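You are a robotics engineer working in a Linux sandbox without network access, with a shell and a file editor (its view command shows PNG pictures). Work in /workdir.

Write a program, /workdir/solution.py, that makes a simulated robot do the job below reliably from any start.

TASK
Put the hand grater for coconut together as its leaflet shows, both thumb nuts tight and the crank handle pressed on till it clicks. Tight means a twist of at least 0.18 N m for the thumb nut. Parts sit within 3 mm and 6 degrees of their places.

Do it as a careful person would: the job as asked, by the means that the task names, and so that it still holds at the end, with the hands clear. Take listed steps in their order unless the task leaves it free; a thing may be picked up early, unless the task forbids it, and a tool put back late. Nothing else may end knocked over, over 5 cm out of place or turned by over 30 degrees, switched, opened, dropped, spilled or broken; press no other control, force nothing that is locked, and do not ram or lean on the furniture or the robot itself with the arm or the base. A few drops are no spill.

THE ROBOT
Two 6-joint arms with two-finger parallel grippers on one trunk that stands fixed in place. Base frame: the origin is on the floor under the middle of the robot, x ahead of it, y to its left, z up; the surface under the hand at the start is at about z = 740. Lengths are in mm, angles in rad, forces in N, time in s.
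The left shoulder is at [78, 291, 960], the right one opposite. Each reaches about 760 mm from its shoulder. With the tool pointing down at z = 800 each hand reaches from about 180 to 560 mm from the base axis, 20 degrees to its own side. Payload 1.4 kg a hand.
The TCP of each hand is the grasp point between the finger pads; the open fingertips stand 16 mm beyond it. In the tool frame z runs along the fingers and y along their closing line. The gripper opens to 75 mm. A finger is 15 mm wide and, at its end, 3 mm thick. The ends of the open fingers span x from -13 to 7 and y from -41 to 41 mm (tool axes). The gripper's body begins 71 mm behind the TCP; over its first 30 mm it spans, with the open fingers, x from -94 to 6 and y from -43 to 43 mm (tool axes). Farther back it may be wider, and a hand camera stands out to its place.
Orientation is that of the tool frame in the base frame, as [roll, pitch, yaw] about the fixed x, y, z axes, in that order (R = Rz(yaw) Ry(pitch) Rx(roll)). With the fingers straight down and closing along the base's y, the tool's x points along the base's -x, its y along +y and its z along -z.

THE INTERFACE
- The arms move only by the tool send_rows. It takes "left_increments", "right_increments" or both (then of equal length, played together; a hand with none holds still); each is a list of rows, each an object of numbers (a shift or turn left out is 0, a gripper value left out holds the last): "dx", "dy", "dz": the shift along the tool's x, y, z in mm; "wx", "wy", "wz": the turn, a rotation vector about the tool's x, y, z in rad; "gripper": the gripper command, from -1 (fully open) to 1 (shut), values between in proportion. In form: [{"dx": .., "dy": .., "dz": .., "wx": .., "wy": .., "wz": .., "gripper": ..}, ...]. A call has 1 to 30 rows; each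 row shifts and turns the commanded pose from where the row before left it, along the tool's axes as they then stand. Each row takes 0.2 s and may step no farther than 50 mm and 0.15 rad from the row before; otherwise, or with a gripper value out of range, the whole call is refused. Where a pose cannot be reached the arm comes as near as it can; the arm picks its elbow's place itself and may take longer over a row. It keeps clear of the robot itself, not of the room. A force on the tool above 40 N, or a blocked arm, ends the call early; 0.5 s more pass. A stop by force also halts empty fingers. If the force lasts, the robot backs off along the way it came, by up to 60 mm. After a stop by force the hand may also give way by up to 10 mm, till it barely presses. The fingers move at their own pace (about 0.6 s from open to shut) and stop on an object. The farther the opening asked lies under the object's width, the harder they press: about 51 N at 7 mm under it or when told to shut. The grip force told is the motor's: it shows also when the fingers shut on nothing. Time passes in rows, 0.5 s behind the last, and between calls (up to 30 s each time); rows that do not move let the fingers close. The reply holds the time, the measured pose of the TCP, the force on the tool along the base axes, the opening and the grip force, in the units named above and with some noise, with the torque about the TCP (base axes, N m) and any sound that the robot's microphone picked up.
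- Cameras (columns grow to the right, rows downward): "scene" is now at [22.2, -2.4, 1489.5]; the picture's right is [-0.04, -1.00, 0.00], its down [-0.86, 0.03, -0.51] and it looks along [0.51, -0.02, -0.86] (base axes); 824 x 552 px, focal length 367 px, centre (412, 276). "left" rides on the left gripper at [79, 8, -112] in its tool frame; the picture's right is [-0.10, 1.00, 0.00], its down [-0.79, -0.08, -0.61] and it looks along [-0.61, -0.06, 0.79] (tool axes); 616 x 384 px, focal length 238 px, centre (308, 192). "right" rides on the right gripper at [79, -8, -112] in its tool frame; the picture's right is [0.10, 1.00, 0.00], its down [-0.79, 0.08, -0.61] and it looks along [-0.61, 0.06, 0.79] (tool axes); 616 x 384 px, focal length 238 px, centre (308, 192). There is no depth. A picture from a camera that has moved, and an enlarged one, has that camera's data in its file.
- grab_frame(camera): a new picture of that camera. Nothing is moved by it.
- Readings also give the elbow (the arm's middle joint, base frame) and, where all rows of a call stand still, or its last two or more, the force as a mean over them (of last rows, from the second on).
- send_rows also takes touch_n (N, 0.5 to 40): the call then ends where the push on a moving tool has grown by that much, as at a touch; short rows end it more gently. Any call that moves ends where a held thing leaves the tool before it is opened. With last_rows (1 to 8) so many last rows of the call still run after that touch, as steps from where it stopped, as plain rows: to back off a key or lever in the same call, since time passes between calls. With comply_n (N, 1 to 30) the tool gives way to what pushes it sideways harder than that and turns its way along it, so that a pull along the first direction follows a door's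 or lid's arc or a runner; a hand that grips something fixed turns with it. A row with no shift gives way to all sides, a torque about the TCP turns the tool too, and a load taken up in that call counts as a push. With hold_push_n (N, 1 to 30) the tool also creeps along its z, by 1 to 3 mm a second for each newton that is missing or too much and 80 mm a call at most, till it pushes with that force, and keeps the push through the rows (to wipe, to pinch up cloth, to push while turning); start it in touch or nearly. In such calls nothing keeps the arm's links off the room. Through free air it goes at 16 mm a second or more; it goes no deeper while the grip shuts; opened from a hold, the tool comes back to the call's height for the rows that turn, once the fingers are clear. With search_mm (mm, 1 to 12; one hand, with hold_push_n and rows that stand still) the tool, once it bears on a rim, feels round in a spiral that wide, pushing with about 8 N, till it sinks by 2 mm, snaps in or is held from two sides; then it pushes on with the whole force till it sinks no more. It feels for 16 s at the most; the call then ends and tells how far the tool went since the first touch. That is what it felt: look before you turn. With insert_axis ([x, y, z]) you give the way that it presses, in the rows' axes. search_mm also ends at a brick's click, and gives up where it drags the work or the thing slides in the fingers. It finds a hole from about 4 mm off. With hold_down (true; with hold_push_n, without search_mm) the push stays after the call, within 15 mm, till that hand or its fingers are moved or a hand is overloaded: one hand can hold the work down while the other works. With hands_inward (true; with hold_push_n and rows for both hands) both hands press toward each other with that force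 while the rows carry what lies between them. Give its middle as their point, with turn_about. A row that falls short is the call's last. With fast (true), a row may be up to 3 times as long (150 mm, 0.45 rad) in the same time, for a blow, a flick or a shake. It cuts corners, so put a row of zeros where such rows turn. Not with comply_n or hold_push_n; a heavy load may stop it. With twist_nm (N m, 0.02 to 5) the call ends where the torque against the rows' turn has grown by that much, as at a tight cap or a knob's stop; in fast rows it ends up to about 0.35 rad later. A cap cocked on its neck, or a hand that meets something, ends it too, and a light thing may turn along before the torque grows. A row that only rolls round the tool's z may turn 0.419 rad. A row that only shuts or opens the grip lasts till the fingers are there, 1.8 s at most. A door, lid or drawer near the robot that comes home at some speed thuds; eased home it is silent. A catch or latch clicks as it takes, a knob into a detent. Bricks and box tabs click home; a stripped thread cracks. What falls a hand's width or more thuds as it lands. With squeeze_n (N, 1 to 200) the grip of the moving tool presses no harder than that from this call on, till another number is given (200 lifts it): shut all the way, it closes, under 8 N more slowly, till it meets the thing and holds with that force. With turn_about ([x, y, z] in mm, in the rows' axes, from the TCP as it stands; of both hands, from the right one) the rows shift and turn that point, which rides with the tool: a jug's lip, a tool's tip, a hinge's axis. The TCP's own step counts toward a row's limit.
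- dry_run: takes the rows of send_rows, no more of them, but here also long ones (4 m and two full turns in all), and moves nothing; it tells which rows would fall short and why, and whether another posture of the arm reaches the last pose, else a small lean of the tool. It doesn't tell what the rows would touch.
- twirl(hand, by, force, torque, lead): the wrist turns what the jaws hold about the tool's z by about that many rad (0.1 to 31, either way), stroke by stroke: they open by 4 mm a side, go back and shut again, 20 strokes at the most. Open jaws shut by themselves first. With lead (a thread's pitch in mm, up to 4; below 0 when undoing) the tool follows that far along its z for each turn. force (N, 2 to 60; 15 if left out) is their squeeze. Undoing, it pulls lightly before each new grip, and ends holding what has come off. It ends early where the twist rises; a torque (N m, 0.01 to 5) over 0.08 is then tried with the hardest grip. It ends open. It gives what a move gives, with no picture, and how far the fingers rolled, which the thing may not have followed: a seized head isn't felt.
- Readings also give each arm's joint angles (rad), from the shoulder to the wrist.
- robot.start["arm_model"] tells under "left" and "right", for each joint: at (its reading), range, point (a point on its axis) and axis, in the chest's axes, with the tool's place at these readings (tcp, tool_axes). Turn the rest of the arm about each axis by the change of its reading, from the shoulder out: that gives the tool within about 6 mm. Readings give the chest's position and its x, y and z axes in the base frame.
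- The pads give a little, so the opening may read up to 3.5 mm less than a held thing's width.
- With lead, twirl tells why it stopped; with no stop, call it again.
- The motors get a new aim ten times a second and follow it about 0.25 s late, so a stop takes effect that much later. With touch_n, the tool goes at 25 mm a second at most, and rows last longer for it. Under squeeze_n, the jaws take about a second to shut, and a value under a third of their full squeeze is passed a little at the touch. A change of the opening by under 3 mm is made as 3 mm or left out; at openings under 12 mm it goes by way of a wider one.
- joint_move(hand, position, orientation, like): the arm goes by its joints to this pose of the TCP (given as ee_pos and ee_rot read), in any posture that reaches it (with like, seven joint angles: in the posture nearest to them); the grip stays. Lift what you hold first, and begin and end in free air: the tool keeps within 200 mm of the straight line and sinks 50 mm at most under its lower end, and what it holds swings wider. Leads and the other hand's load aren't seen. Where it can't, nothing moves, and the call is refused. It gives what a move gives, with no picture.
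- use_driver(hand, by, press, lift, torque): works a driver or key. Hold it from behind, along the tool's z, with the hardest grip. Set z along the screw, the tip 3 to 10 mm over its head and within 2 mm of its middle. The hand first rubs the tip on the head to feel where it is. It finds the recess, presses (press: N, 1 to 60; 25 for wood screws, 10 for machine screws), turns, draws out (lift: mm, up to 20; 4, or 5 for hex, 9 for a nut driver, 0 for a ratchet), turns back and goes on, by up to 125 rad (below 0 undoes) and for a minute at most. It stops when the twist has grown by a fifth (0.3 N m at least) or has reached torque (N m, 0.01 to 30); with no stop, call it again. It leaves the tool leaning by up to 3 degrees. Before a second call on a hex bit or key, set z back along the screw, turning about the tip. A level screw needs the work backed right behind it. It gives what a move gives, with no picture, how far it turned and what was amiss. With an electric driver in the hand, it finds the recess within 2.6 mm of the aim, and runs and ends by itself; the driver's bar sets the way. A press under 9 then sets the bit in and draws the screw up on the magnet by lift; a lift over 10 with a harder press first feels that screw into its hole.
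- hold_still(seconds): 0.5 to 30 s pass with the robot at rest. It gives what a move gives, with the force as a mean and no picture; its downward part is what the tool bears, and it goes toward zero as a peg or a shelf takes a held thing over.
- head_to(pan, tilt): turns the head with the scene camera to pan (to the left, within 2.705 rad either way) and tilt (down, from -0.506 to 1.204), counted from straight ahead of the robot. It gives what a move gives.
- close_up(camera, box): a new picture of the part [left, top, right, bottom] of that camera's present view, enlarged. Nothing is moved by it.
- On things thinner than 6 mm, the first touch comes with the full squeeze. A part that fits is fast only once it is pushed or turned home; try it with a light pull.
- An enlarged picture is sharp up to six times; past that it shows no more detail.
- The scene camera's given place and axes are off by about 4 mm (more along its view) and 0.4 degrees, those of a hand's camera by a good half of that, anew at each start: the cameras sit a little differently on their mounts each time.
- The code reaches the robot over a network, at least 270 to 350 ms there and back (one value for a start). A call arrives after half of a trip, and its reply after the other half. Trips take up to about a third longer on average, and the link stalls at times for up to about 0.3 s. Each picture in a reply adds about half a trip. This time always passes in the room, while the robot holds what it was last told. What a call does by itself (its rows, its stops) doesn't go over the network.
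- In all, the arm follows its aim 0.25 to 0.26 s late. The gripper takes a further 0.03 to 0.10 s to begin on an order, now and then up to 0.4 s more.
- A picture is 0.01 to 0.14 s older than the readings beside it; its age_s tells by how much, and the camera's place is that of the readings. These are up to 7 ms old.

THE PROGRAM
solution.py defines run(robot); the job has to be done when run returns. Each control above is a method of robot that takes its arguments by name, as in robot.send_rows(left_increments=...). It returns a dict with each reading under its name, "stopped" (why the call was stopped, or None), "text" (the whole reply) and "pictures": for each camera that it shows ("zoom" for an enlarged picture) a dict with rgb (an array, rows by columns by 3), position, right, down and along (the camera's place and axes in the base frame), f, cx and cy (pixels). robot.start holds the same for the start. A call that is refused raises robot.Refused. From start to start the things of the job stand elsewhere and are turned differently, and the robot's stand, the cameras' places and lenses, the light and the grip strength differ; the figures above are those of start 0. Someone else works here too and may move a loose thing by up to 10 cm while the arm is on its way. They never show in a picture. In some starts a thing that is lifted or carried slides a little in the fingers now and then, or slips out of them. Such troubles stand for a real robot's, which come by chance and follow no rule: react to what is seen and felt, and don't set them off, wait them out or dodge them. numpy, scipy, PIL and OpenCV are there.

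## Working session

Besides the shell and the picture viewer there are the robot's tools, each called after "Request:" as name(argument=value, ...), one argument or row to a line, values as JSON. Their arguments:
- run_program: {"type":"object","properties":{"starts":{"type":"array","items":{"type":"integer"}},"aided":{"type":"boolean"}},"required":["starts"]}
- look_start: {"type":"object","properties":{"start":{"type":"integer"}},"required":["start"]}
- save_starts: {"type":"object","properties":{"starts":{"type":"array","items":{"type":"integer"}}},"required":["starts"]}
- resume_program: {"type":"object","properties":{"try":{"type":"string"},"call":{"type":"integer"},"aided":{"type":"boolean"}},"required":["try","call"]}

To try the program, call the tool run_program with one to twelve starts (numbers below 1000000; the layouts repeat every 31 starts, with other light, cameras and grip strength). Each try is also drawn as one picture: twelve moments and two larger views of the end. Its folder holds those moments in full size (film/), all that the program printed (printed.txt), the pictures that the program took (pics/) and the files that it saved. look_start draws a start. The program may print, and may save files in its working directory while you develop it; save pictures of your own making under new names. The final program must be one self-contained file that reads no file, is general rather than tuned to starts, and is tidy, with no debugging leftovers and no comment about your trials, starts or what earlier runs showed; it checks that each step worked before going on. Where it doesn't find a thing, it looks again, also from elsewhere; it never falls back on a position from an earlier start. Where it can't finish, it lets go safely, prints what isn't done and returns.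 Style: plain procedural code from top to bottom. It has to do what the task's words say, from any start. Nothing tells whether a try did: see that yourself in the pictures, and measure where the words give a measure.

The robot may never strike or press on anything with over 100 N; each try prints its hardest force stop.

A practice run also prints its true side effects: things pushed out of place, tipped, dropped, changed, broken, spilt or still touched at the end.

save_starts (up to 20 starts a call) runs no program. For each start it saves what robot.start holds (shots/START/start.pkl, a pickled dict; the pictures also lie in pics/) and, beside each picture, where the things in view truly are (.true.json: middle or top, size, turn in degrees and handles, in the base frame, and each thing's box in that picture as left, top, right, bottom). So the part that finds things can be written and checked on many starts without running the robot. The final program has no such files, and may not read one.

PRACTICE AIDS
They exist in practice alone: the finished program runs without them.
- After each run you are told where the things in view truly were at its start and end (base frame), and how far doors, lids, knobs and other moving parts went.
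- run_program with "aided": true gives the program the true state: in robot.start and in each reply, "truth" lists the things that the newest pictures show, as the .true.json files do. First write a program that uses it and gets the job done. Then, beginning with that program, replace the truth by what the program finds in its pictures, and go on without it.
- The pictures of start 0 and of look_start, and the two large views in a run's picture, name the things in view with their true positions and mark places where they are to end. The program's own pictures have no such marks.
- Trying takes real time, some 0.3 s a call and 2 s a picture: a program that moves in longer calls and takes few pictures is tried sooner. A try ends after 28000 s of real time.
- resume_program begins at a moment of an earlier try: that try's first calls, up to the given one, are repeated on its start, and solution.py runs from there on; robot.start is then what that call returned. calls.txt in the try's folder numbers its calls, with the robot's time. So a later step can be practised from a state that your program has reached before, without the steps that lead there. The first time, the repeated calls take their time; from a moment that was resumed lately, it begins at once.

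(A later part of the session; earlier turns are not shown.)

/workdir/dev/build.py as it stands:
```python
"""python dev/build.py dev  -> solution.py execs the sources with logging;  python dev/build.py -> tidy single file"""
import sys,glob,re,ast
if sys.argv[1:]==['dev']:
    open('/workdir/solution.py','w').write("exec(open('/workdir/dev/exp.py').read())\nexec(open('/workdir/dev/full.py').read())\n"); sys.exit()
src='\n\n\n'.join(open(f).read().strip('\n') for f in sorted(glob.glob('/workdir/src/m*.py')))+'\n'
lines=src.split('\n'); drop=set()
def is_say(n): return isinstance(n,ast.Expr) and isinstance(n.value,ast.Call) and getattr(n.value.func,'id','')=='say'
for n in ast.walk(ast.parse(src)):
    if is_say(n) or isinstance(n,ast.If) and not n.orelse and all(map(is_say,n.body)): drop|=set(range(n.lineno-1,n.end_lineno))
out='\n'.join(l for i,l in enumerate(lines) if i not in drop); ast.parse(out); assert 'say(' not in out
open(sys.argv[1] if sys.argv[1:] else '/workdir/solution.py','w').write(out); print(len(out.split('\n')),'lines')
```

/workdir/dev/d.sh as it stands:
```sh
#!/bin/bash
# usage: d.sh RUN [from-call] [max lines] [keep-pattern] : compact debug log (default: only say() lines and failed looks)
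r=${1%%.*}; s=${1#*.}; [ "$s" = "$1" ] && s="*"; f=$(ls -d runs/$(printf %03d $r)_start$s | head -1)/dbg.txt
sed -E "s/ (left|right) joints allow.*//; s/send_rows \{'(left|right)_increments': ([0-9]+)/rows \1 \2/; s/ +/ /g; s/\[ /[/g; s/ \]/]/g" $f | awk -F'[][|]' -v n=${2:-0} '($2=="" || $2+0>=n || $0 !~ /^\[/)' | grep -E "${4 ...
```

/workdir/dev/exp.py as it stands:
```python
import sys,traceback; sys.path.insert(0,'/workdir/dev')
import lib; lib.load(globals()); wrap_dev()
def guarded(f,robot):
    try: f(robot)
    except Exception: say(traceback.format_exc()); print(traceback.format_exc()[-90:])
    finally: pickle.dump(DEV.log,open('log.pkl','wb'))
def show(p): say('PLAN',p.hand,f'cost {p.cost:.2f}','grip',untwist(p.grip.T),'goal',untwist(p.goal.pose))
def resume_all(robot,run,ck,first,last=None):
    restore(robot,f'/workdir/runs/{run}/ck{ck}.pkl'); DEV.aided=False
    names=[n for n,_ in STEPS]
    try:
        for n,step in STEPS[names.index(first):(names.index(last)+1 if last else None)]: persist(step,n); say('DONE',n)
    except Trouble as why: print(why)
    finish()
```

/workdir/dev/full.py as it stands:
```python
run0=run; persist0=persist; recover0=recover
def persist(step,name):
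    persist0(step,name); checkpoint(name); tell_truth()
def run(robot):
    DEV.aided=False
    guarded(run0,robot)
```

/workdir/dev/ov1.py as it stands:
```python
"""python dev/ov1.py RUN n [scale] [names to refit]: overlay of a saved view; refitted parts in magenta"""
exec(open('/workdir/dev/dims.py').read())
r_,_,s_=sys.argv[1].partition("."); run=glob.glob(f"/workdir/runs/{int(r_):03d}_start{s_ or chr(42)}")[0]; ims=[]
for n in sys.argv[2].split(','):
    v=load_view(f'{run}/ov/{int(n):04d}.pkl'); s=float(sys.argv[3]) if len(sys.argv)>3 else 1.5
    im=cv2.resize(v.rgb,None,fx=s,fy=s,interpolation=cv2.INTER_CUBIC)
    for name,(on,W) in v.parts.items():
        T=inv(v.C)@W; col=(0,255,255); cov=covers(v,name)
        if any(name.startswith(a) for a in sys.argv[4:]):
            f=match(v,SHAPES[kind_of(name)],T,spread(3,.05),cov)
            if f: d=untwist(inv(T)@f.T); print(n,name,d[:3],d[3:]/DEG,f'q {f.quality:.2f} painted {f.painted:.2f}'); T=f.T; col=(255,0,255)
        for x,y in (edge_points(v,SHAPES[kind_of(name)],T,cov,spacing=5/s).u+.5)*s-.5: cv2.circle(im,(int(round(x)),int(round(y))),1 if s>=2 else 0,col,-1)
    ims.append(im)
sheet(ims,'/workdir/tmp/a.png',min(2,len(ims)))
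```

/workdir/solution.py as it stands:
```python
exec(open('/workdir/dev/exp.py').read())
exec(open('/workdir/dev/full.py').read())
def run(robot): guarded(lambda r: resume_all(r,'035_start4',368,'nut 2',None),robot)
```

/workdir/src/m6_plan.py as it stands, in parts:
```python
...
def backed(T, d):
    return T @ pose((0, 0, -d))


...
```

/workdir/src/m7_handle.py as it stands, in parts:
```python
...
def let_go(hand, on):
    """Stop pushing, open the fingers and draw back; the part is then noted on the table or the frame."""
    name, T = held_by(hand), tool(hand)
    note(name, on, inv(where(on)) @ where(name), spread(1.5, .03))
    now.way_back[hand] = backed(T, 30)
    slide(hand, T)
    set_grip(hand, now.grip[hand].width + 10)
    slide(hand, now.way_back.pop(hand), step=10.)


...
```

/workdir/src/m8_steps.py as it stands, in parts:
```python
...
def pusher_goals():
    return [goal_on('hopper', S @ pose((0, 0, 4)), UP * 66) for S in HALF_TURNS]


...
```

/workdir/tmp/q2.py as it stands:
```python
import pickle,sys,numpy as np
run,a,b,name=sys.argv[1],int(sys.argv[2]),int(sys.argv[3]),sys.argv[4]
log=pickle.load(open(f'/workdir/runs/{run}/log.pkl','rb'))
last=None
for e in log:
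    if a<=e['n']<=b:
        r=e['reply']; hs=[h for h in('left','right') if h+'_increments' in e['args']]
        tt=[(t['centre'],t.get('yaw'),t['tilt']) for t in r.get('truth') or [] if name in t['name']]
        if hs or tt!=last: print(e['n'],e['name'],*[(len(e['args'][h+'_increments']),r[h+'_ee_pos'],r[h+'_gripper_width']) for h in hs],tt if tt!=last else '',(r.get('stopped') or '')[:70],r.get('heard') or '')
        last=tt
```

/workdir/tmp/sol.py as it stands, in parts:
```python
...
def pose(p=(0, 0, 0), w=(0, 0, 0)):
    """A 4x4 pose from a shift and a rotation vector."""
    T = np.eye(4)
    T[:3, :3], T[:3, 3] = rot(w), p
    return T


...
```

View /workdir/runs/036_start4/film.png

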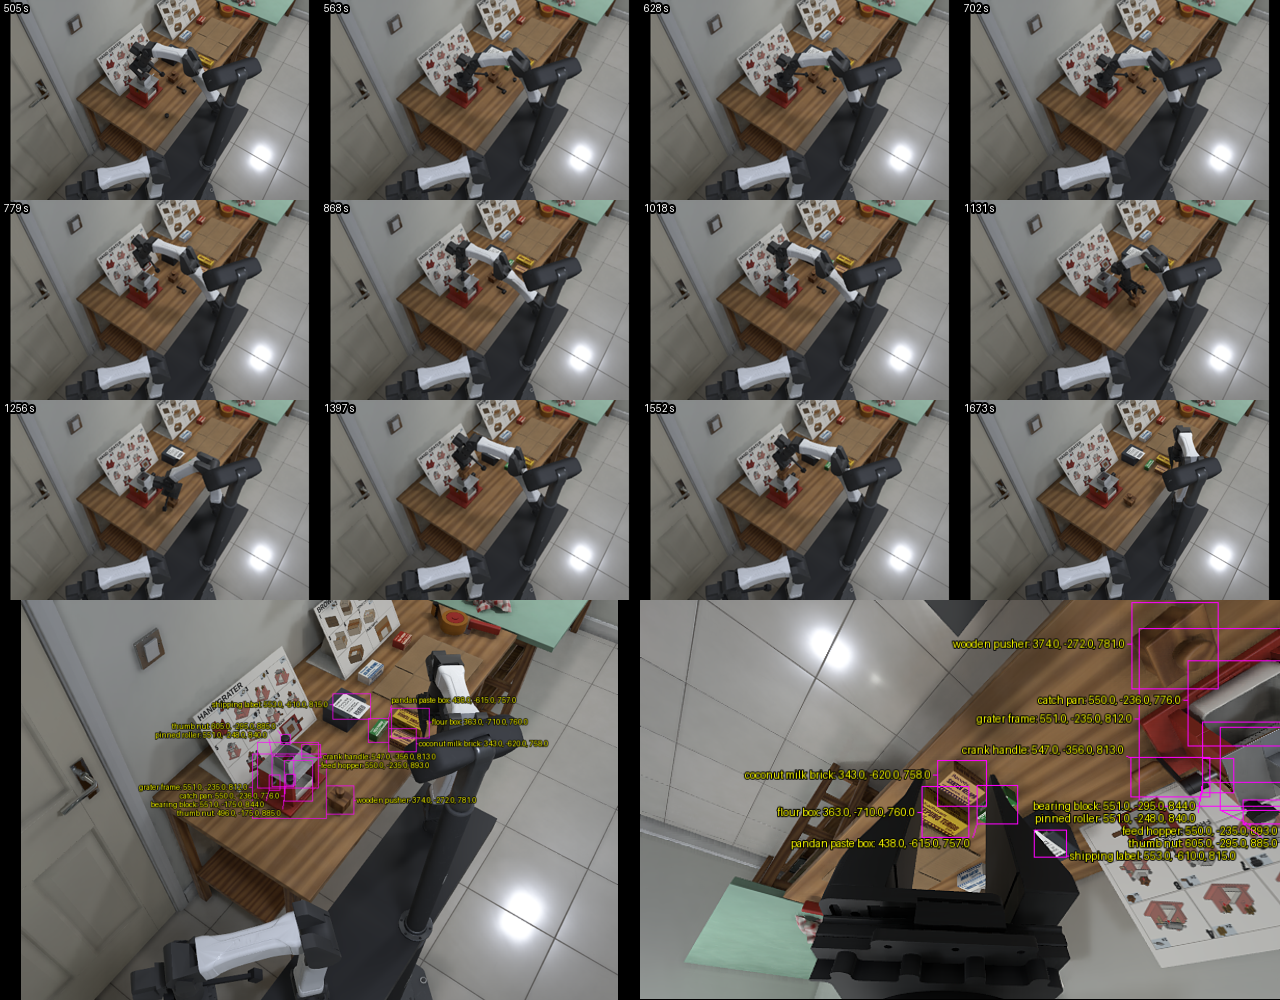

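```bash
cd /workdir; python - <<'E'
import sys; sys.path.insert(0,'dev'); from ed import *
sub('m8',"S @ pose((0, 0, 4)), UP * 66)","S @ pose((0, 0, 5.5)), UP * 64)")
sub('m7',"""    now.way_back[hand] = backed(T, 30)""","""    now.way_back[hand] = backed(T, 34)""")
E
python dev/build.py dev
```

```text
(no output)
```

Request:
run_program(
  starts=[0,1,3,5,6,8,9,12],
  aided=true,
)

```text
start 0: the program ran to its end; ended at 1237 s after 578 calls; force stops 0; side effects: none; picture: runs/037_start0/film.png
truly, at the start (base frame, mm): grater frame middle [530.0, -22.0, 812.0], turned 92.0 degrees; catch pan middle [368.0, 225.0, 758.0], turned -90.0 degrees; bearing block middle [275.0, 215.0, 762.0], turned -5.0 degrees; bearing block middle [325.0, 140.0, 762.0], turned 84.0 degrees; pinned roller middle [394.0, 20.0, 763.0], turned -180.0 degrees; feed hopper middle [523.0, 172.0, 765.0], turned -88.0 degrees; wooden pusher middle [318.0, -29.0, 781.0], turned 83.0 degrees; crank handle middle [378.0, -194.0, 753.0], turned 6.0 degrees; thumb nut middle [497.0, -184.0, 754.0], turned -178.0 degrees; thumb nut middle [604.0, -231.0, 754.0], turned -161.0 degrees; flour box middle [363.0, -460.0, 760.0], turned 0.0 degrees; coconut milk brick middle [343.0, -370.0, 758.0], turned 2.0 degrees; brown carton left bottom flap middle [343.0, -615.0, 749.0], turned to 0.0 degrees (shut 90.0, open 0.0); pandan paste box middle [438.0, -365.0, 757.0], turned -87.0 degrees; brown carton front bottom flap middle [339.0, -650.0, 742.0], turned to 0.0 degrees (shut 90.0, open 0.0); brown carton left wall middle [433.0, -615.0, 749.0], turned to 2.0 degrees (shut 90.0, open 0.0)
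truly, at the end (base frame, mm): grater frame middle [530.0, -22.0, 812.0], turned 92.0 degrees; catch pan middle [529.0, -22.0, 776.0], turned 94.0 degrees; pinned roller middle [531.0, -35.0, 840.0], turned -178.0 degrees; feed hopper middle [530.0, -22.0, 893.0], turned -88.0 degrees; wooden pusher middle [530.0, -23.0, 915.0], turned 91.0 degrees; crank handle middle [532.0, -142.0, 813.0], turned -178.0 degrees; thumb nut middle [473.0, 36.0, 885.0], turned 136.0 degrees; thumb nut middle [588.0, -79.0, 885.0], turned -162.0 degrees; flour box middle [363.0, -460.0, 760.0], turned 0.0 degrees; coconut milk brick middle [343.0, -370.0, 758.0], turned 2.0 degrees; brown carton left bottom flap middle [343.0, -615.0, 749.0], turned to 0.0 degrees (shut 90.0, open 0.0); brown carton front bottom flap middle [339.0, -650.0, 742.0], turned to 0.0 degrees (shut 90.0, open 0.0); pandan paste box middle [438.0, -365.0, 757.0], turned -87.0 degrees; brown carton left wall middle [433.0, -615.0, 749.0], turned to 2.0 degrees (shut 90.0, open 0.0); brown carton middle [433.0, -650.0, 742.0], turned -90.0 degrees; shipping label middle [553.0, -360.0, 815.0], turned -90.0 degrees
truly, parts that move: brown carton left bottom flap turns from 90 (shut) to 0 (open) degrees: 0 at the start, 0 to 0 on the way, 0 at the end; brown carton front bottom flap turns from 90 (shut) to 0 (open) degrees: 0 at the start, 0 to 0 on the way, 0 at the end; brown carton left wall turns from 90 (shut) to 0 (open) degrees: 2 at the start, 2 to 2 on the way, 2 at the end
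pan: the left camera does not find the pan
The grater is put together.

start 1: the program ran to its end; ended at 1275 s after 574 calls; force stops 0; side effects: none; picture: runs/037_start1/film.png
truly, at the start (base frame, mm): grater frame middle [503.0, 27.0, 812.0], turned -85.0 degrees; catch pan middle [311.0, 216.0, 758.0], turned -175.0 degrees; bearing block middle [276.0, 115.0, 762.0], turned -96.0 degrees; bearing block middle [257.0, -60.0, 762.0], turned 148.0 degrees; pinned roller middle [352.0, 36.0, 763.0], turned -177.0 degrees; feed hopper middle [521.0, 226.0, 765.0], turned 176.0 degrees; wooden pusher middle [522.0, -227.0, 781.0], turned 175.0 degrees; crank handle middle [274.0, -188.0, 753.0], turned 9.0 degrees; thumb nut middle [494.0, -138.0, 754.0], turned 133.0 degrees; thumb nut middle [389.0, -240.0, 754.0], turned -125.0 degrees; flour box middle [313.0, -460.0, 760.0], turned 0.0 degrees; coconut milk brick middle [293.0, -370.0, 758.0], turned 2.0 degrees; brown carton left bottom flap middle [293.0, -615.0, 749.0], turned to 0.0 degrees (shut 90.0, open 0.0); pandan paste box middle [388.0, -365.0, 757.0], turned -87.0 degrees; brown carton front bottom flap middle [289.0, -650.0, 742.0], turned to 0.0 degrees (shut 90.0, open 0.0); brown carton left wall middle [383.0, -615.0, 749.0], turned to 2.0 degrees (shut 90.0, open 0.0)
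truly, at the end (base frame, mm): grater frame middle [503.0, 27.0, 812.0], turned -85.0 degrees; catch pan middle [504.0, 27.0, 776.0], turned 94.0 degrees; bearing block middle [498.0, 87.0, 844.0], turned -85.0 degrees; pinned roller middle [504.0, 14.0, 840.0], turned -175.0 degrees; feed hopper middle [502.0, 27.0, 893.0], turned 95.0 degrees; wooden pusher middle [501.0, 27.0, 915.0], turned -85.0 degrees; crank handle middle [509.0, -94.0, 813.0], turned -175.0 degrees; thumb nut middle [563.0, -28.0, 885.0], turned 165.0 degrees; thumb nut middle [443.0, 82.0, 885.0], turned -62.0 degrees; flour box middle [313.0, -460.0, 760.0], turned 0.0 degrees; coconut milk brick middle [293.0, -370.0, 758.0], turned 2.0 degrees; brown carton left bottom flap middle [293.0, -615.0, 749.0], turned to 0.0 degrees (shut 90.0, open 0.0); brown carton front bottom flap middle [289.0, -650.0, 742.0], turned to 0.0 degrees (shut 90.0, open 0.0); pandan paste box middle [388.0, -365.0, 757.0], turned -87.0 degrees; brown carton left wall middle [383.0, -615.0, 749.0], turned to 2.0 degrees (shut 90.0, open 0.0); brown carton middle [383.0, -650.0, 742.0], turned -90.0 degrees
truly, parts that move: brown carton left bottom flap turns from 90 (shut) to 0 (open) degrees: 0 at the start, 0 to 0 on the way, 0 at the end; brown carton front bottom flap turns from 90 (shut) to 0 (open) degrees: 0 at the start, 0 to 0 on the way, 0 at the end; brown carton left wall turns from 90 (shut) to 0 (open) degrees: 2 at the start, 2 to 2 on the way, 2 at the end
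block 2: the left camera does not find the block 2
block 2: the left camera does not find the block 2
block 2: the left arm stopped: stopped in row 1 (left hand): the held thing left the tool; the commanded pose is now the measured one
The grater is put together.

start 3: the program ran to its end; ended at 1453 s after 668 calls; force stops 0; side effects: none; picture: runs/037_start3/film.png
truly, at the start (base frame, mm): grater frame middle [599.0, -131.0, 812.0], turned 79.0 degrees; catch pan middle [415.0, 130.0, 758.0], turned 93.0 degrees; bearing block middle [345.0, -2.0, 762.0], turned -52.0 degrees; bearing block middle [471.0, -221.0, 762.0], turned 177.0 degrees; pinned roller middle [423.0, -70.0, 763.0], turned 176.0 degrees; feed hopper middle [582.0, 74.0, 765.0], turned -95.0 degrees; wooden pusher middle [402.0, -371.0, 781.0], turned 171.0 degrees; crank handle middle [391.0, -274.0, 753.0], turned 0.0 degrees; thumb nut middle [364.0, -202.0, 754.0], turned -143.0 degrees; thumb nut middle [587.0, -362.0, 754.0], turned 88.0 degrees; coconut milk brick middle [393.0, -470.0, 758.0], turned 2.0 degrees; pandan paste box middle [488.0, -465.0, 757.0], turned -87.0 degrees; flour box middle [413.0, -560.0, 760.0], turned 0.0 degrees; shipping label middle [603.0, -460.0, 815.0], turned -90.0 degrees
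truly, at the end (base frame, mm): grater frame middle [599.0, -131.0, 812.0], turned 79.0 degrees; catch pan middle [599.0, -132.0, 776.0], turned 80.0 degrees; bearing block middle [588.0, -190.0, 844.0], turned -101.0 degrees; bearing block middle [610.0, -72.0, 844.0], turned -101.0 degrees; pinned roller middle [597.0, -147.0, 840.0], turned 169.0 degrees; feed hopper middle [598.0, -131.0, 893.0], turned -101.0 degrees; wooden pusher middle [402.0, -371.0, 781.0], turned 171.0 degrees; crank handle middle [391.0, -274.0, 753.0], turned 0.0 degrees; thumb nut middle [556.0, -62.0, 885.0], turned -102.0 degrees; thumb nut middle [719.0, -204.0, 753.0], turned 41.0 degrees; coconut milk brick middle [393.0, -470.0, 758.0], turned 2.0 degrees; flour box middle [413.0, -560.0, 760.0], turned 0.0 degrees; pandan paste box middle [488.0, -465.0, 757.0], turned -87.0 degrees; brown carton left bottom flap middle [393.0, -715.0, 749.0], turned to 0.0 degrees (shut 90.0, open 0.0); brown carton front bottom flap middle [389.0, -750.0, 742.0], turned to 0.0 degrees (shut 90.0, open 0.0); shipping label middle [603.0, -460.0, 815.0], turned -90.0 degrees
truly, parts that move: brown carton left bottom flap turns from 90 (shut) to 0 (open) degrees: 0 at the start, 0 to 0 on the way, 0 at the end; brown carton front bottom flap turns from 90 (shut) to 0 (open) degrees: 0 at the start, 0 to 0 on the way, 0 at the end; brown carton left wall turns from 90 (shut) to 0 (open) degrees: 2 at the start, 2 to 2 on the way, 2 at the end; brown carton left top flap turns from 90 (shut) to 0 (open) degrees: 0 at the start, 0 to 0 on the way, 0 at the end; brown carton front top flap turns from 90 (shut) to 0 (open) degrees: 0 at the start, 0 to 0 on the way, 0 at the end
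nut 2: the right camera does not find the nut 2 and frame
nut 2: the fingers did not close well on the nut 2
nut 2: the right camera does not find the nut 2
nut 2: the nut 2 cannot be found
nut 2: the nut 2 cannot be found
nut 2: the nut 2 cannot be found
the nut 2 could not be fitted
Not done: nut 2, crank, pusher

start 5: the program ran to its end; ended at 1526 s after 738 calls; force stops 0; side effects: none; picture: runs/037_start5/film.png
truly, at the start (base frame, mm): grater frame middle [534.0, -2.0, 812.0], turned -98.0 degrees; catch pan middle [352.0, 279.0, 758.0], turned -90.0 degrees; bearing block middle [294.0, 158.0, 762.0], turned 2.0 degrees; bearing block middle [297.0, 78.0, 762.0], turned -101.0 degrees; pinned roller middle [394.0, 70.0, 763.0], turned 180.0 degrees; feed hopper middle [569.0, 247.0, 765.0], turned -89.0 degrees; wooden pusher middle [610.0, -165.0, 781.0], turned -84.0 degrees; crank handle middle [415.0, -208.0, 753.0], turned -20.0 degrees; thumb nut middle [462.0, 175.0, 754.0], turned -105.0 degrees; thumb nut middle [360.0, -103.0, 754.0], turned 7.0 degrees; coconut milk brick middle [343.0, -320.0, 758.0], turned 2.0 degrees; pandan paste box middle [438.0, -315.0, 757.0], turned -87.0 degrees; shipping label middle [553.0, -310.0, 815.0], turned -90.0 degrees; flour box middle [363.0, -410.0, 760.0], turned 0.0 degrees
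truly, at the end (base frame, mm): grater frame middle [534.0, -2.0, 812.0], turned -98.0 degrees; catch pan middle [535.0, -2.0, 776.0], turned 82.0 degrees; bearing block middle [543.0, 58.0, 844.0], turned -98.0 degrees; pinned roller middle [532.0, -16.0, 840.0], turned 172.0 degrees; feed hopper middle [534.0, -1.0, 893.0], turned -98.0 degrees; wooden pusher middle [610.0, -165.0, 781.0], turned -84.0 degrees; crank handle middle [415.0, -208.0, 753.0], turned -20.0 degrees; thumb nut middle [488.0, 65.0, 885.0], turned -112.0 degrees; flour box middle [363.0, -410.0, 760.0], turned 0.0 degrees; brown carton left bottom flap middle [343.0, -565.0, 749.0], turned to 0.0 degrees (shut 90.0, open 0.0); coconut milk brick middle [343.0, -320.0, 758.0], turned 2.0 degrees; brown carton front bottom flap middle [339.0, -600.0, 742.0], turned to 0.0 degrees (shut 90.0, open 0.0); brown carton left wall middle [433.0, -565.0, 749.0], turned to 2.0 degrees (shut 90.0, open 0.0); brown carton middle [433.0, -600.0, 742.0], turned -90.0 degrees; pandan paste box middle [438.0, -315.0, 757.0], turned -87.0 degrees; brown carton back bottom flap middle [339.0, -770.0, 752.0], turned to 0.0 degrees (shut 90.0, open 0.0)
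truly, parts that move: brown carton left bottom flap turns from 90 (shut) to 0 (open) degrees: 0 at the start, 0 to 0 on the way, 0 at the end; brown carton front bottom flap turns from 90 (shut) to 0 (open) degrees: 0 at the start, 0 to 0 on the way, 0 at the end; brown carton left wall turns from 90 (shut) to 0 (open) degrees: 2 at the start, 2 to 2 on the way, 2 at the end; brown carton left top flap turns from 90 (shut) to 0 (open) degrees: 0 at the start, 0 to 0 on the way, 0 at the end; brown carton front top flap turns from 90 (shut) to 0 (open) degrees: 0 at the start, 0 to 0 on the way, 0 at the end; brown carton back bottom flap turns from 90 (shut) to 0 (open) degrees: 0 at the start, 0 to 0 on the way, 0 at the end
nut 2: the fingers did not close well on the nut 2
nut 2: the right camera does not find the nut 2
nut 2: the nut 2 cannot be found
nut 2: the nut 2 cannot be found
nut 2: the nut 2 cannot be found
nut 2: the nut 2 cannot be found
the nut 2 could not be fitted
Not done: nut 2, crank, pusher

start 6: the program ran to its end; ended at 659 s after 356 calls; force stops 0; side effects: none; picture: runs/037_start6/film.png
truly, at the start (base frame, mm): grater frame middle [547.0, 63.0, 812.0], turned -87.0 degrees; catch pan middle [362.0, 291.0, 758.0], turned 175.0 degrees; bearing block middle [330.0, 179.0, 762.0], turned -108.0 degrees; bearing block middle [323.0, 30.0, 762.0], turned -72.0 degrees; pinned roller middle [405.0, 39.0, 763.0], turned 176.0 degrees; feed hopper middle [543.0, 265.0, 765.0], turned -90.0 degrees; wooden pusher middle [491.0, -121.0, 781.0], turned -119.0 degrees; crank handle middle [314.0, -127.0, 753.0], turned -1.0 degrees; thumb nut middle [406.0, -122.0, 754.0], turned -63.0 degrees; thumb nut middle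 [480.0, -222.0, 754.0], turned 14.0 degrees; coconut milk brick middle [343.0, -320.0, 758.0], turned 2.0 degrees; pandan paste box middle [438.0, -315.0, 757.0], turned -87.0 degrees; shipping label middle [553.0, -310.0, 815.0], turned -90.0 degrees; flour box middle [363.0, -410.0, 760.0], turned 0.0 degrees; label feeder middle [579.0, -310.0, 777.0], turned -90.0 degrees
truly, at the end (base frame, mm): grater frame middle [547.0, 63.0, 812.0], turned -87.0 degrees; catch pan middle [546.0, 63.0, 776.0], turned 94.0 degrees; bearing block middle [544.0, 123.0, 844.0], turned -87.0 degrees; bearing block middle [551.0, 3.0, 844.0], turned 93.0 degrees; pinned roller middle [548.0, 48.0, 840.0], turned -177.0 degrees; feed hopper middle [380.0, 221.0, 765.0], turned -119.0 degrees; wooden pusher middle [491.0, -121.0, 781.0], turned -119.0 degrees; crank handle middle [314.0, -127.0, 753.0], turned -1.0 degrees; thumb nut middle [406.0, -122.0, 754.0], turned -63.0 degrees; thumb nut middle [480.0, -222.0, 754.0], turned 14.0 degrees; flour box middle [363.0, -410.0, 760.0], turned 0.0 degrees; brown carton left bottom flap middle [343.0, -565.0, 749.0], turned to 0.0 degrees (shut 90.0, open 0.0); brown carton front bottom flap middle [339.0, -600.0, 742.0], turned to 0.0 degrees (shut 90.0, open 0.0); coconut milk brick middle [343.0, -320.0, 758.0], turned 2.0 degrees; brown carton left wall middle [433.0, -565.0, 749.0], turned to 2.0 degrees (shut 90.0, open 0.0); pandan paste box middle [438.0, -315.0, 757.0], turned -87.0 degrees
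truly, parts that move: brown carton left bottom flap turns from 90 (shut) to 0 (open) degrees: 0 at the start, 0 to 0 on the way, 0 at the end; brown carton front bottom flap turns from 90 (shut) to 0 (open) degrees: 0 at the start, 0 to 0 on the way, 0 at the end; brown carton left wall turns from 90 (shut) to 0 (open) degrees: 2 at the start, 2 to 2 on the way, 2 at the end
block 1: the left camera does not find the block 1
hopper: the left camera does not find the frame
hopper: the left camera does not find the frame
hopper: the left camera does not find the frame
hopper: the left camera does not find the frame
hopper: the left camera does not find the frame
hopper: the left camera does not find the frame
the hopper could not be fitted
Not done: hopper, nut 1, nut 2, crank, pusher

start 8: the program ran to its end; ended at 1356 s after 616 calls; force stops 0; side effects: none; picture: runs/037_start8/film.png
truly, at the start (base frame, mm): grater frame middle [573.0, 10.0, 812.0], turned -90.0 degrees; catch pan middle [409.0, 219.0, 758.0], turned 80.0 degrees; bearing block middle [341.0, 117.0, 762.0], turned 17.0 degrees; bearing block middle [370.0, 52.0, 762.0], turned 56.0 degrees; pinned roller middle [444.0, 20.0, 763.0], turned -180.0 degrees; feed hopper middle [593.0, 218.0, 765.0], turned 89.0 degrees; wooden pusher middle [505.0, -148.0, 781.0], turned -80.0 degrees; crank handle middle [385.0, -171.0, 753.0], turned 0.0 degrees; thumb nut middle [353.0, -98.0, 754.0], turned 0.0 degrees; thumb nut middle [472.0, -268.0, 754.0], turned 99.0 degrees; coconut milk brick middle [393.0, -370.0, 758.0], turned 2.0 degrees; pandan paste box middle [488.0, -365.0, 757.0], turned -87.0 degrees; flour box middle [413.0, -460.0, 760.0], turned 0.0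 degrees; shipping label middle [603.0, -360.0, 815.0], turned -90.0 degrees
truly, at the end (base frame, mm): grater frame middle [573.0, 10.0, 812.0], turned -90.0 degrees; catch pan middle [573.0, 11.0, 776.0], turned -91.0 degrees; bearing block middle [573.0, 71.0, 844.0], turned 90.0 degrees; pinned roller middle [574.0, -5.0, 840.0], turned -180.0 degrees; feed hopper middle [573.0, 9.0, 893.0], turned 90.0 degrees; wooden pusher middle [505.0, -148.0, 781.0], turned -80.0 degrees; crank handle middle [385.0, -171.0, 753.0], turned 0.0 degrees; thumb nut middle [518.0, 70.0, 885.0], turned 13.0 degrees; flour box middle [413.0, -460.0, 760.0], turned 0.0 degrees; coconut milk brick middle [393.0, -370.0, 758.0], turned 2.0 degrees; brown carton left bottom flap middle [393.0, -615.0, 749.0], turned to 0.0 degrees (shut 90.0, open 0.0); brown carton front bottom flap middle [389.0, -650.0, 742.0], turned to 0.0 degrees (shut 90.0, open 0.0); pandan paste box middle [488.0, -365.0, 757.0], turned -87.0 degrees; brown carton left wall middle [483.0, -615.0, 749.0], turned to 2.0 degrees (shut 90.0, open 0.0); brown carton middle [483.0, -650.0, 742.0], turned -90.0 degrees
truly, parts that move: brown carton left bottom flap turns from 90 (shut) to 0 (open) degrees: 0 at the start, 0 to 0 on the way, 0 at the end; brown carton front bottom flap turns from 90 (shut) to 0 (open) degrees: 0 at the start, 0 to 0 on the way, 0 at the end; brown carton left wall turns from 90 (shut) to 0 (open) degrees: 2 at the start, 2 to 2 on the way, 2 at the end
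nut 2: the fingers did not close well on the nut 2
nut 2: the right camera does not find the nut 2
nut 2: the nut 2 cannot be found
nut 2: the nut 2 cannot be found
nut 2: the nut 2 cannot be found
nut 2: the nut 2 cannot be found
the nut 2 could not be fitted
Not done: nut 2, crank, pusher

start 9: the program ran to its end; ended at 1116 s after 502 calls; force stops 0; side effects: none; picture: runs/037_start9/film.png
truly, at the start (base frame, mm): grater frame middle [494.0, -94.0, 812.0], turned -100.0 degrees; catch pan middle [338.0, 222.0, 758.0], turned -89.0 degrees; bearing block middle [247.0, 129.0, 762.0], turned 28.0 degrees; bearing block middle [261.0, -42.0, 762.0], turned -161.0 degrees; pinned roller middle [338.0, 50.0, 763.0], turned 171.0 degrees; feed hopper middle [513.0, 147.0, 765.0], turned 70.0 degrees; wooden pusher middle [325.0, -267.0, 781.0], turned -4.0 degrees; crank handle middle [274.0, -177.0, 753.0], turned -4.0 degrees; thumb nut middle [360.0, -139.0, 754.0], turned -140.0 degrees; thumb nut middle [468.0, -267.0, 754.0], turned 69.0 degrees; coconut milk brick middle [293.0, -370.0, 758.0], turned 2.0 degrees; shipping label middle [503.0, -360.0, 815.0], turned -90.0 degrees; pandan paste box middle [388.0, -365.0, 757.0], turned -87.0 degrees; flour box middle [313.0, -460.0, 760.0], turned 0.0 degrees; label feeder middle [529.0, -360.0, 777.0], turned -90.0 degrees
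truly, at the end (base frame, mm): grater frame middle [494.0, -94.0, 812.0], turned -100.0 degrees; catch pan middle [492.0, -93.0, 776.0], turned 79.0 degrees; bearing block middle [504.0, -34.0, 844.0], turned -100.0 degrees; bearing block middle [484.0, -153.0, 844.0], turned 80.0 degrees; pinned roller middle [491.0, -107.0, 840.0], turned 170.0 degrees; feed hopper middle [493.0, -94.0, 893.0], turned 80.0 degrees; wooden pusher middle [491.0, -95.0, 915.0], turned 80.0 degrees; crank handle middle [473.0, -213.0, 813.0], turned -10.0 degrees; thumb nut middle [450.0, -25.0, 885.0], turned -125.0 degrees; thumb nut middle [537.0, -163.0, 885.0], turned 52.0 degrees; flour box middle [313.0, -460.0, 760.0], turned 0.0 degrees; coconut milk brick middle [293.0, -370.0, 758.0], turned 2.0 degrees; brown carton left bottom flap middle [293.0, -615.0, 749.0], turned to 0.0 degrees (shut 90.0, open 0.0); pandan paste box middle [388.0, -365.0, 757.0], turned -87.0 degrees; brown carton front bottom flap middle [289.0, -650.0, 742.0], turned to 0.0 degrees (shut 90.0, open 0.0); brown carton left wall middle [383.0, -615.0, 749.0], turned to 2.0 degrees (shut 90.0, open 0.0)
truly, parts that move: brown carton left bottom flap turns from 90 (shut) to 0 (open) degrees: 0 at the start, 0 to 0 on the way, 0 at the end; brown carton front bottom flap turns from 90 (shut) to 0 (open) degrees: 0 at the start, 0 to 0 on the way, 0 at the end; brown carton left wall turns from 90 (shut) to 0 (open) degrees: 2 at the start, 2 to 2 on the way, 2 at the end; brown carton left top flap turns from 90 (shut) to 0 (open) degrees: 0 at the start, 0 to 0 on the way, 0 at the end
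crank: the right camera does not find the crank
The grater is put together.

start 12: the program ran to its end; ended at 894 s after 432 calls; force stops 0; side effects: none; picture: runs/037_start12/film.png
truly, at the start (base frame, mm): grater frame middle [573.0, 410.0, 812.0], turned -90.0 degrees; catch pan middle [399.0, 627.0, 758.0], turned -90.0 degrees; bearing block middle [356.0, 414.0, 762.0], turned -144.0 degrees; bearing block middle [337.0, 301.0, 762.0], turned -93.0 degrees; pinned roller middle [429.0, 447.0, 763.0], turned 180.0 degrees; feed hopper middle [575.0, 621.0, 765.0], turned -92.0 degrees; wooden pusher middle [504.0, 143.0, 781.0], turned -153.0 degrees; crank handle middle [393.0, 217.0, 753.0], turned -8.0 degrees; thumb nut middle [631.0, 238.0, 754.0], turned -72.0 degrees; thumb nut middle [474.0, 259.0, 754.0], turned -92.0 degrees; brown carton front bottom flap middle [389.0, -250.0, 742.0], turned to 0.0 degrees (shut 90.0, open 0.0); brown carton left bottom flap middle [393.0, -215.0, 749.0], turned to 0.0 degrees (shut 90.0, open 0.0); brown carton back bottom flap middle [389.0, -420.0, 752.0], turned to 0.0 degrees (shut 90.0, open 0.0); brown carton left wall middle [483.0, -215.0, 749.0], turned to 2.0 degrees (shut 90.0, open 0.0); brown carton back wall middle [483.0, -420.0, 752.0], turned to 178.0 degrees (shut 90.0, open 0.0); brown carton front top flap middle [577.0, -250.0, 742.0], turned to 0.0 degrees (shut 90.0, open 0.0)
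truly, at the end (base frame, mm): grater frame middle [573.0, 410.0, 812.0], turned -90.0 degrees; catch pan middle [573.0, 410.0, 776.0], turned -90.0 degrees; bearing block middle [573.0, 470.0, 844.0], turned -91.0 degrees; bearing block middle [573.0, 349.0, 844.0], turned -90.0 degrees; pinned roller middle [573.0, 393.0, 840.0], turned -180.0 degrees; feed hopper middle [572.0, 411.0, 893.0], turned -90.0 degrees; wooden pusher middle [504.0, 143.0, 781.0], turned -153.0 degrees; crank handle middle [393.0, 217.0, 753.0], turned -8.0 degrees; thumb nut middle [518.0, 470.0, 885.0], turned -60.0 degrees; thumb nut middle [628.0, 350.0, 891.0], turned -179.0 degrees; brown carton back bottom flap middle [389.0, -420.0, 752.0], turned to 0.0 degrees (shut 90.0, open 0.0); brown carton right bottom flap middle [393.0, -455.0, 745.0], turned to -0.0 degrees (shut 90.0, open 0.0); brown carton back wall middle [483.0, -420.0, 752.0], turned to 178.0 degrees (shut 90.0, open 0.0); brown carton front bottom flap middle [389.0, -250.0, 742.0], turned to 0.0 degrees (shut 90.0, open 0.0); brown carton left bottom flap middle [393.0, -215.0, 749.0], turned to 0.0 degrees (shut 90.0, open 0.0)
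truly, parts that move: brown carton front bottom flap turns from 90 (shut) to 0 (open) degrees: 0 at the start, 0 to 0 on the way, 0 at the end; brown carton left bottom flap turns from 90 (shut) to 0 (open) degrees: 0 at the start, 0 to 0 on the way, 0 at the end; brown carton back bottom flap turns from 90 (shut) to 0 (open) degrees: 0 at the start, 0 to 0 on the way, 0 at the end; brown carton left wall turns from 90 (shut) to 0 (open) degrees: 2 at the start, 2 to 2 on the way, 2 at the end; brown carton back wall turns from 90 (shut) to 0 (open) degrees: 178 at the start, 178 to 178 on the way, 178 at the end; brown carton front top flap turns from 90 (shut) to 0 (open) degrees: 0 at the start, 0 to 0 on the way, 0 at the end; brown carton left top flap turns from 90 (shut) to 0 (open) degrees: 0 at the start, 0 to 0 on the way, 0 at the end; brown carton back top flap turns from 90 (shut) to 0 (open) degrees: 0 at the start, 0 to 0 on the way, 0 at the end
hopper: the hopper is not down in its place
nut 2: the left camera does not find the nut 2 and frame
nut 2: the left camera does not find the nut 2 and frame
nut 2: the left camera does not find the nut 2 and frame
nut 2: the left camera does not find the nut 2 and frame
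nut 2: the left camera does not find the nut 2 and frame
nut 2: the left camera does not find the nut 2 and frame
the nut 2 could not be fitted
Not done: nut 2, crank, pusher
```

```bash
cd /workdir; for s in 3 5 8 12; do echo == $s; n=$(grep "DONE nut 1" runs/037_start$s/dbg.txt | sed 's/^\[//; s/|.*//'); dev/d.sh 37.$s $n 13 "TROU|PLAN|MOVE|line|advance|STROKE|stroke|ok=False" | cut -c1-170; done
```

```text
== 3
[411|834] PLAN nut 2 right 2.55 [-1. 1. 19.59 0.91 2.21 -0.38] [-60. -55. 137. 0. 0. -0.]
[428|871] line up [-0.63 -2.12 12.55] [0.07 -0.23 -0.12]
[430|875] line up [0.77 0.5 9.09] [-0.01 0.01 -0.]
[432|879] advance 0 1 [0.78 -0.05 8.43] [-0.29 -0.65 -0.24]
[434|882] advance 0 2 [1.2 -1.28 8.41] [-0.59 -0.81 0.11]
[436|886] advance 0 3 [5.45 4.74 -4.38] [0.76 -0.09 0.89]
[439|891] STROKES right 355 295 [-7.06 0. 24.27 0. 2.09 0.]
[441|895] look right ('nut 2', 'frame') ok=False f=419 1.9s corr 1.9mm 0.33deg fra 212/51/73/4.7! hop 340/37/43/3.5! rol 70/39/16/2.2! blo1 231/44/31/2.7! nut2 65/52/14/1
[441|895] TROUBLE nut 2 the right camera does not find the nut 2 and frame
[447|908] look right ('nut 2',) ok=False f=720 1.5s corr 1.8mm 0.24deg fra 32/85/97/0.5 hop 195/80/98/1.9 rol 50/83/100/0.8 blo1 76/80/86/1.2 nut2 96/37/62/3.1!
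[451|922] STROKES right 355 290 [-7.26 0. 23.01 0. 1.92 0.]
[459|948] TROUBLE nut 2 the fingers did not close well on the nut 2
[462|953] STROKES right 355 290 [-7.26 0. 23.01 0. 1.92 0.]
== 5
[358|717] PLAN nut 2 right 2.59 [-1.22 0.71 19.59 0.61 2.29 -0.25] [-60. -55. 137. 0. 0. -0.26]
[375|752] line up [0.08 1.51 10.32] [0.36 0.01 0.3]
[377|756] line up [0.09 0.81 9.36] [0.01 -0.04 -0.14]
[379|759] advance 0 1 [1.22 -1.3 8.34] [-0.81 -0.78 0.25]
[381|763] advance 0 2 [1.25 -1.67 8.38] [-0.65 -1.04 0.17]
[383|766] advance 0 3 [1.05 -1.74 8.43] [-0.69 -0.75 0.32]
[386|772] line up [0.19 0.01 10.07] [-0.09 0.09 -0.07]
[388|776] advance 0 1 [1.35 -2.15 8.32] [-0.88 -0.84 0.16]
[390|779] advance 0 2 [1.32 -2.31 8.33] [-0.96 -0.79 0.]
[392|783] advance 0 3 [1.59 -2.6 8.42] [-0.84 -0.69 0.03]
[395|788] line up [0.53 0.23 8.31] [0.04 0.05 -0.39]
[397|792] advance 0 1 [1.91 -1.89 8.45] [-0.58 -0.77 0.47]
[399|796] advance 0 2 [1.89 -2.04 8.46] [-0.6 -0.7 0.29]
== 8
[303|639] PLAN nut 2 right 3.0 [-0.37 1.37 19.59 1.49 1.94 -0.62] [-60. -55. 137. 0. 0. 0.26]
[322|676] line up [-0.63 0.1 12.71] [0.33 -0.23 -0.02]
[324|680] advance 0 1 [0.02 -1.1 9.2] [-0.58 -0.34 -0.31]
[326|683] advance 0 2 [0.52 -2.39 8.98] [-0.65 -0.12 0.65]
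[328|687] advance 0 3 [5.49 -1.03 -2.33] [-0.24 -0.39 0.7]
[331|692] STROKES right 350 295 [-7.26 0. 23.01 0. 1.92 0.]
[340|716] TROUBLE nut 2 the fingers did not close well on the nut 2
[343|721] STROKES right 350 295 [-7.26 0. 23.01 0. 1.92 0.]
[345|722] look right ('nut 2', 'frame') ok=False f=391 1.3s corr 0.7mm 0.12deg fra 93/87/96/0.9 hop 292/78/97/1.0 rol 65/71/78/0.5 blo2 253/80/92/1.0 nut1 21/81/76/0.7 nu
[345|722] TROUBLE nut 2 the right camera does not find the nut 2
[350|733] look right ('nut 2',) ok=False f=724 1.6s corr 4.6mm 0.85deg fra 235/69/92/1.4 hop 321/78/100/1.4 rol 70/77/60/2.1 blo2 159/71/89/0.9 nut2 90/24/0/2.7!
[352|740] look right ('nut 2',) ok=False f=720 1.8s corr 0.9mm 0.21deg fra 44/80/93/0.4 hop 376/78/100/1.8 rol 44/69/91/0.6 nut2 79/35/3/1.9!
[355|750] look left ('nut 2',) ok=False f=720 1.5s corr 1.5mm 0.41deg fra 97/82/52/0.7 hop 673/68/99/1.5 pus 119/79/100/0.7 blo1 26/79/92/2.2 nut1 82/75/88/1.6 nut2 43/39
== 12
[351|698] PLAN nut 2 left 1.46 [-0.45 -1.67 20. -1.64 2.14 0.44] [-60. -55. 137. 0. 0. 3.14]
[367|728] line up [-0.97 -0.23 8.99] [0.17 0.21 -0.44]
[369|732] line up [0.4 0.27 9.19] [0.23 -0.06 -0.02]
[371|736] advance 0 1 [-0.3 -1.19 5.71] [-0.41 0.2 0.08]
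[373|739] advance 0 2 [-0.77 -1.61 -0.49] [-0.15 0.26 0.1]
[376|744] STROKES left 345 295 [-7.06 0. 24.27 0. 2.09 0.]
[378|750] look left ('nut 2', 'frame') ok=False f=347 1.7s corr 4.1mm 0.54deg fra 230/36/58/3.6! hop 319/32/54/3.5! rol 76/32/0/3.0! blo1 142/40/17/2.7! nut1 34/24/0/0.6!
[378|750] TROUBLE nut 2 the left camera does not find the nut 2 and frame
[386|771] STROKES left 345 295 [-7.06 0. 24.27 0. 2.09 0.]
[388|776] look left ('nut 2', 'frame') ok=False f=362 2.0s corr 1.3mm 0.35deg fra 206/21/35/3.1! hop 320/19/43/0.4! rol 39/38/0/3.0! blo1 213/23/18/1.9! nut1 31/65/0/3.2!
[388|776] TROUBLE nut 2 the left camera does not find the nut 2 and frame
[396|797] STROKES left 345 295 [-7.06 0. 24.27 0. 2.09 0.]
[398|802] look left ('nut 2', 'frame') ok=False f=354 1.8s corr 1.9mm 0.39deg fra 188/23/40/2.6! hop 304/24/40/3.0! rol 40/36/0/2.3! blo1 218/24/16/0.9! nut1 34/60/0/2.4!
```

```bash
cd /workdir; python dev/ov1.py 37.12 378,388 1.1; cp tmp/a.png tmp/b.png; python dev/ov1.py 37.5 377,383 1.1;  python -c "
import cv2,numpy as np
cv2.imwrite('tmp/a.png',np.vstack([cv2.imread('tmp/b.png'),cv2.imread('tmp/a.png')]))"; python tmp/q2.py 037_start5 374 392 nut | cut -c1-170 | grep "(\[" | head; grep -h -o '"name": "thumb nut"[^}]*' shots/4/pics/*.true.json | head -1
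```

```text
374 send_rows (10, [583.0, -63.4, 906.5], 26.0) [([488.0, 65.0, 885.0], -112.0, 0), ([581.0, -67.0, 900.0], 77.0, 2), ([343.0, -320.0, 758.0], 2.0, 0)]  
376 send_rows (9, [583.5, -63.7, 905.7], 26.0) [([488.0, 65.0, 885.0], -112.0, 0), ([582.0, -67.0, 899.0], 77.0, 2), ([343.0, -320.0, 758.0], 2.0, 0)]  
378 send_rows (11, [586.2, -64.5, 904.1], 26.0) [([488.0, 65.0, 885.0], -112.0, 0), ([584.0, -66.0, 898.0], 77.0, 3), ([343.0, -320.0, 758.0], 2.0, 0)]  
380 send_rows (10, [586.3, -63.8, 903.2], 26.0) [([488.0, 65.0, 885.0], -112.0, 0), ([585.0, -66.0, 898.0], 77.0, 3), ([343.0, -320.0, 758.0], 2.0, 0)]  
384 send_rows (4, [585.7, -63.4, 904.6], 26.0) [([488.0, 65.0, 885.0], -112.0, 0), ([584.0, -66.0, 898.0], 77.0, 3), ([343.0, -320.0, 758.0], 2.0, 0)]  
385 send_rows (9, [584.8, -64.1, 906.2], 26.0) [([488.0, 65.0, 885.0], -112.0, 0), ([583.0, -67.0, 900.0], 77.0, 2), ([343.0, -320.0, 758.0], 2.0, 0)]  
387 send_rows (11, [587.2, -63.0, 903.6], 26.0) [([488.0, 65.0, 885.0], -112.0, 0), ([586.0, -65.0, 898.0], 77.0, 3), ([343.0, -320.0, 758.0], 2.0, 0)]  
"name": "thumb nut", "centre": [325.0, -168.0, 754.0], "size": [28.0, 28.0, 28.0], "yaw": 88.0, "tilt": 0, "foot_top_z": [740.0, 768.0], "box": [0, 118, 15, 139]
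```

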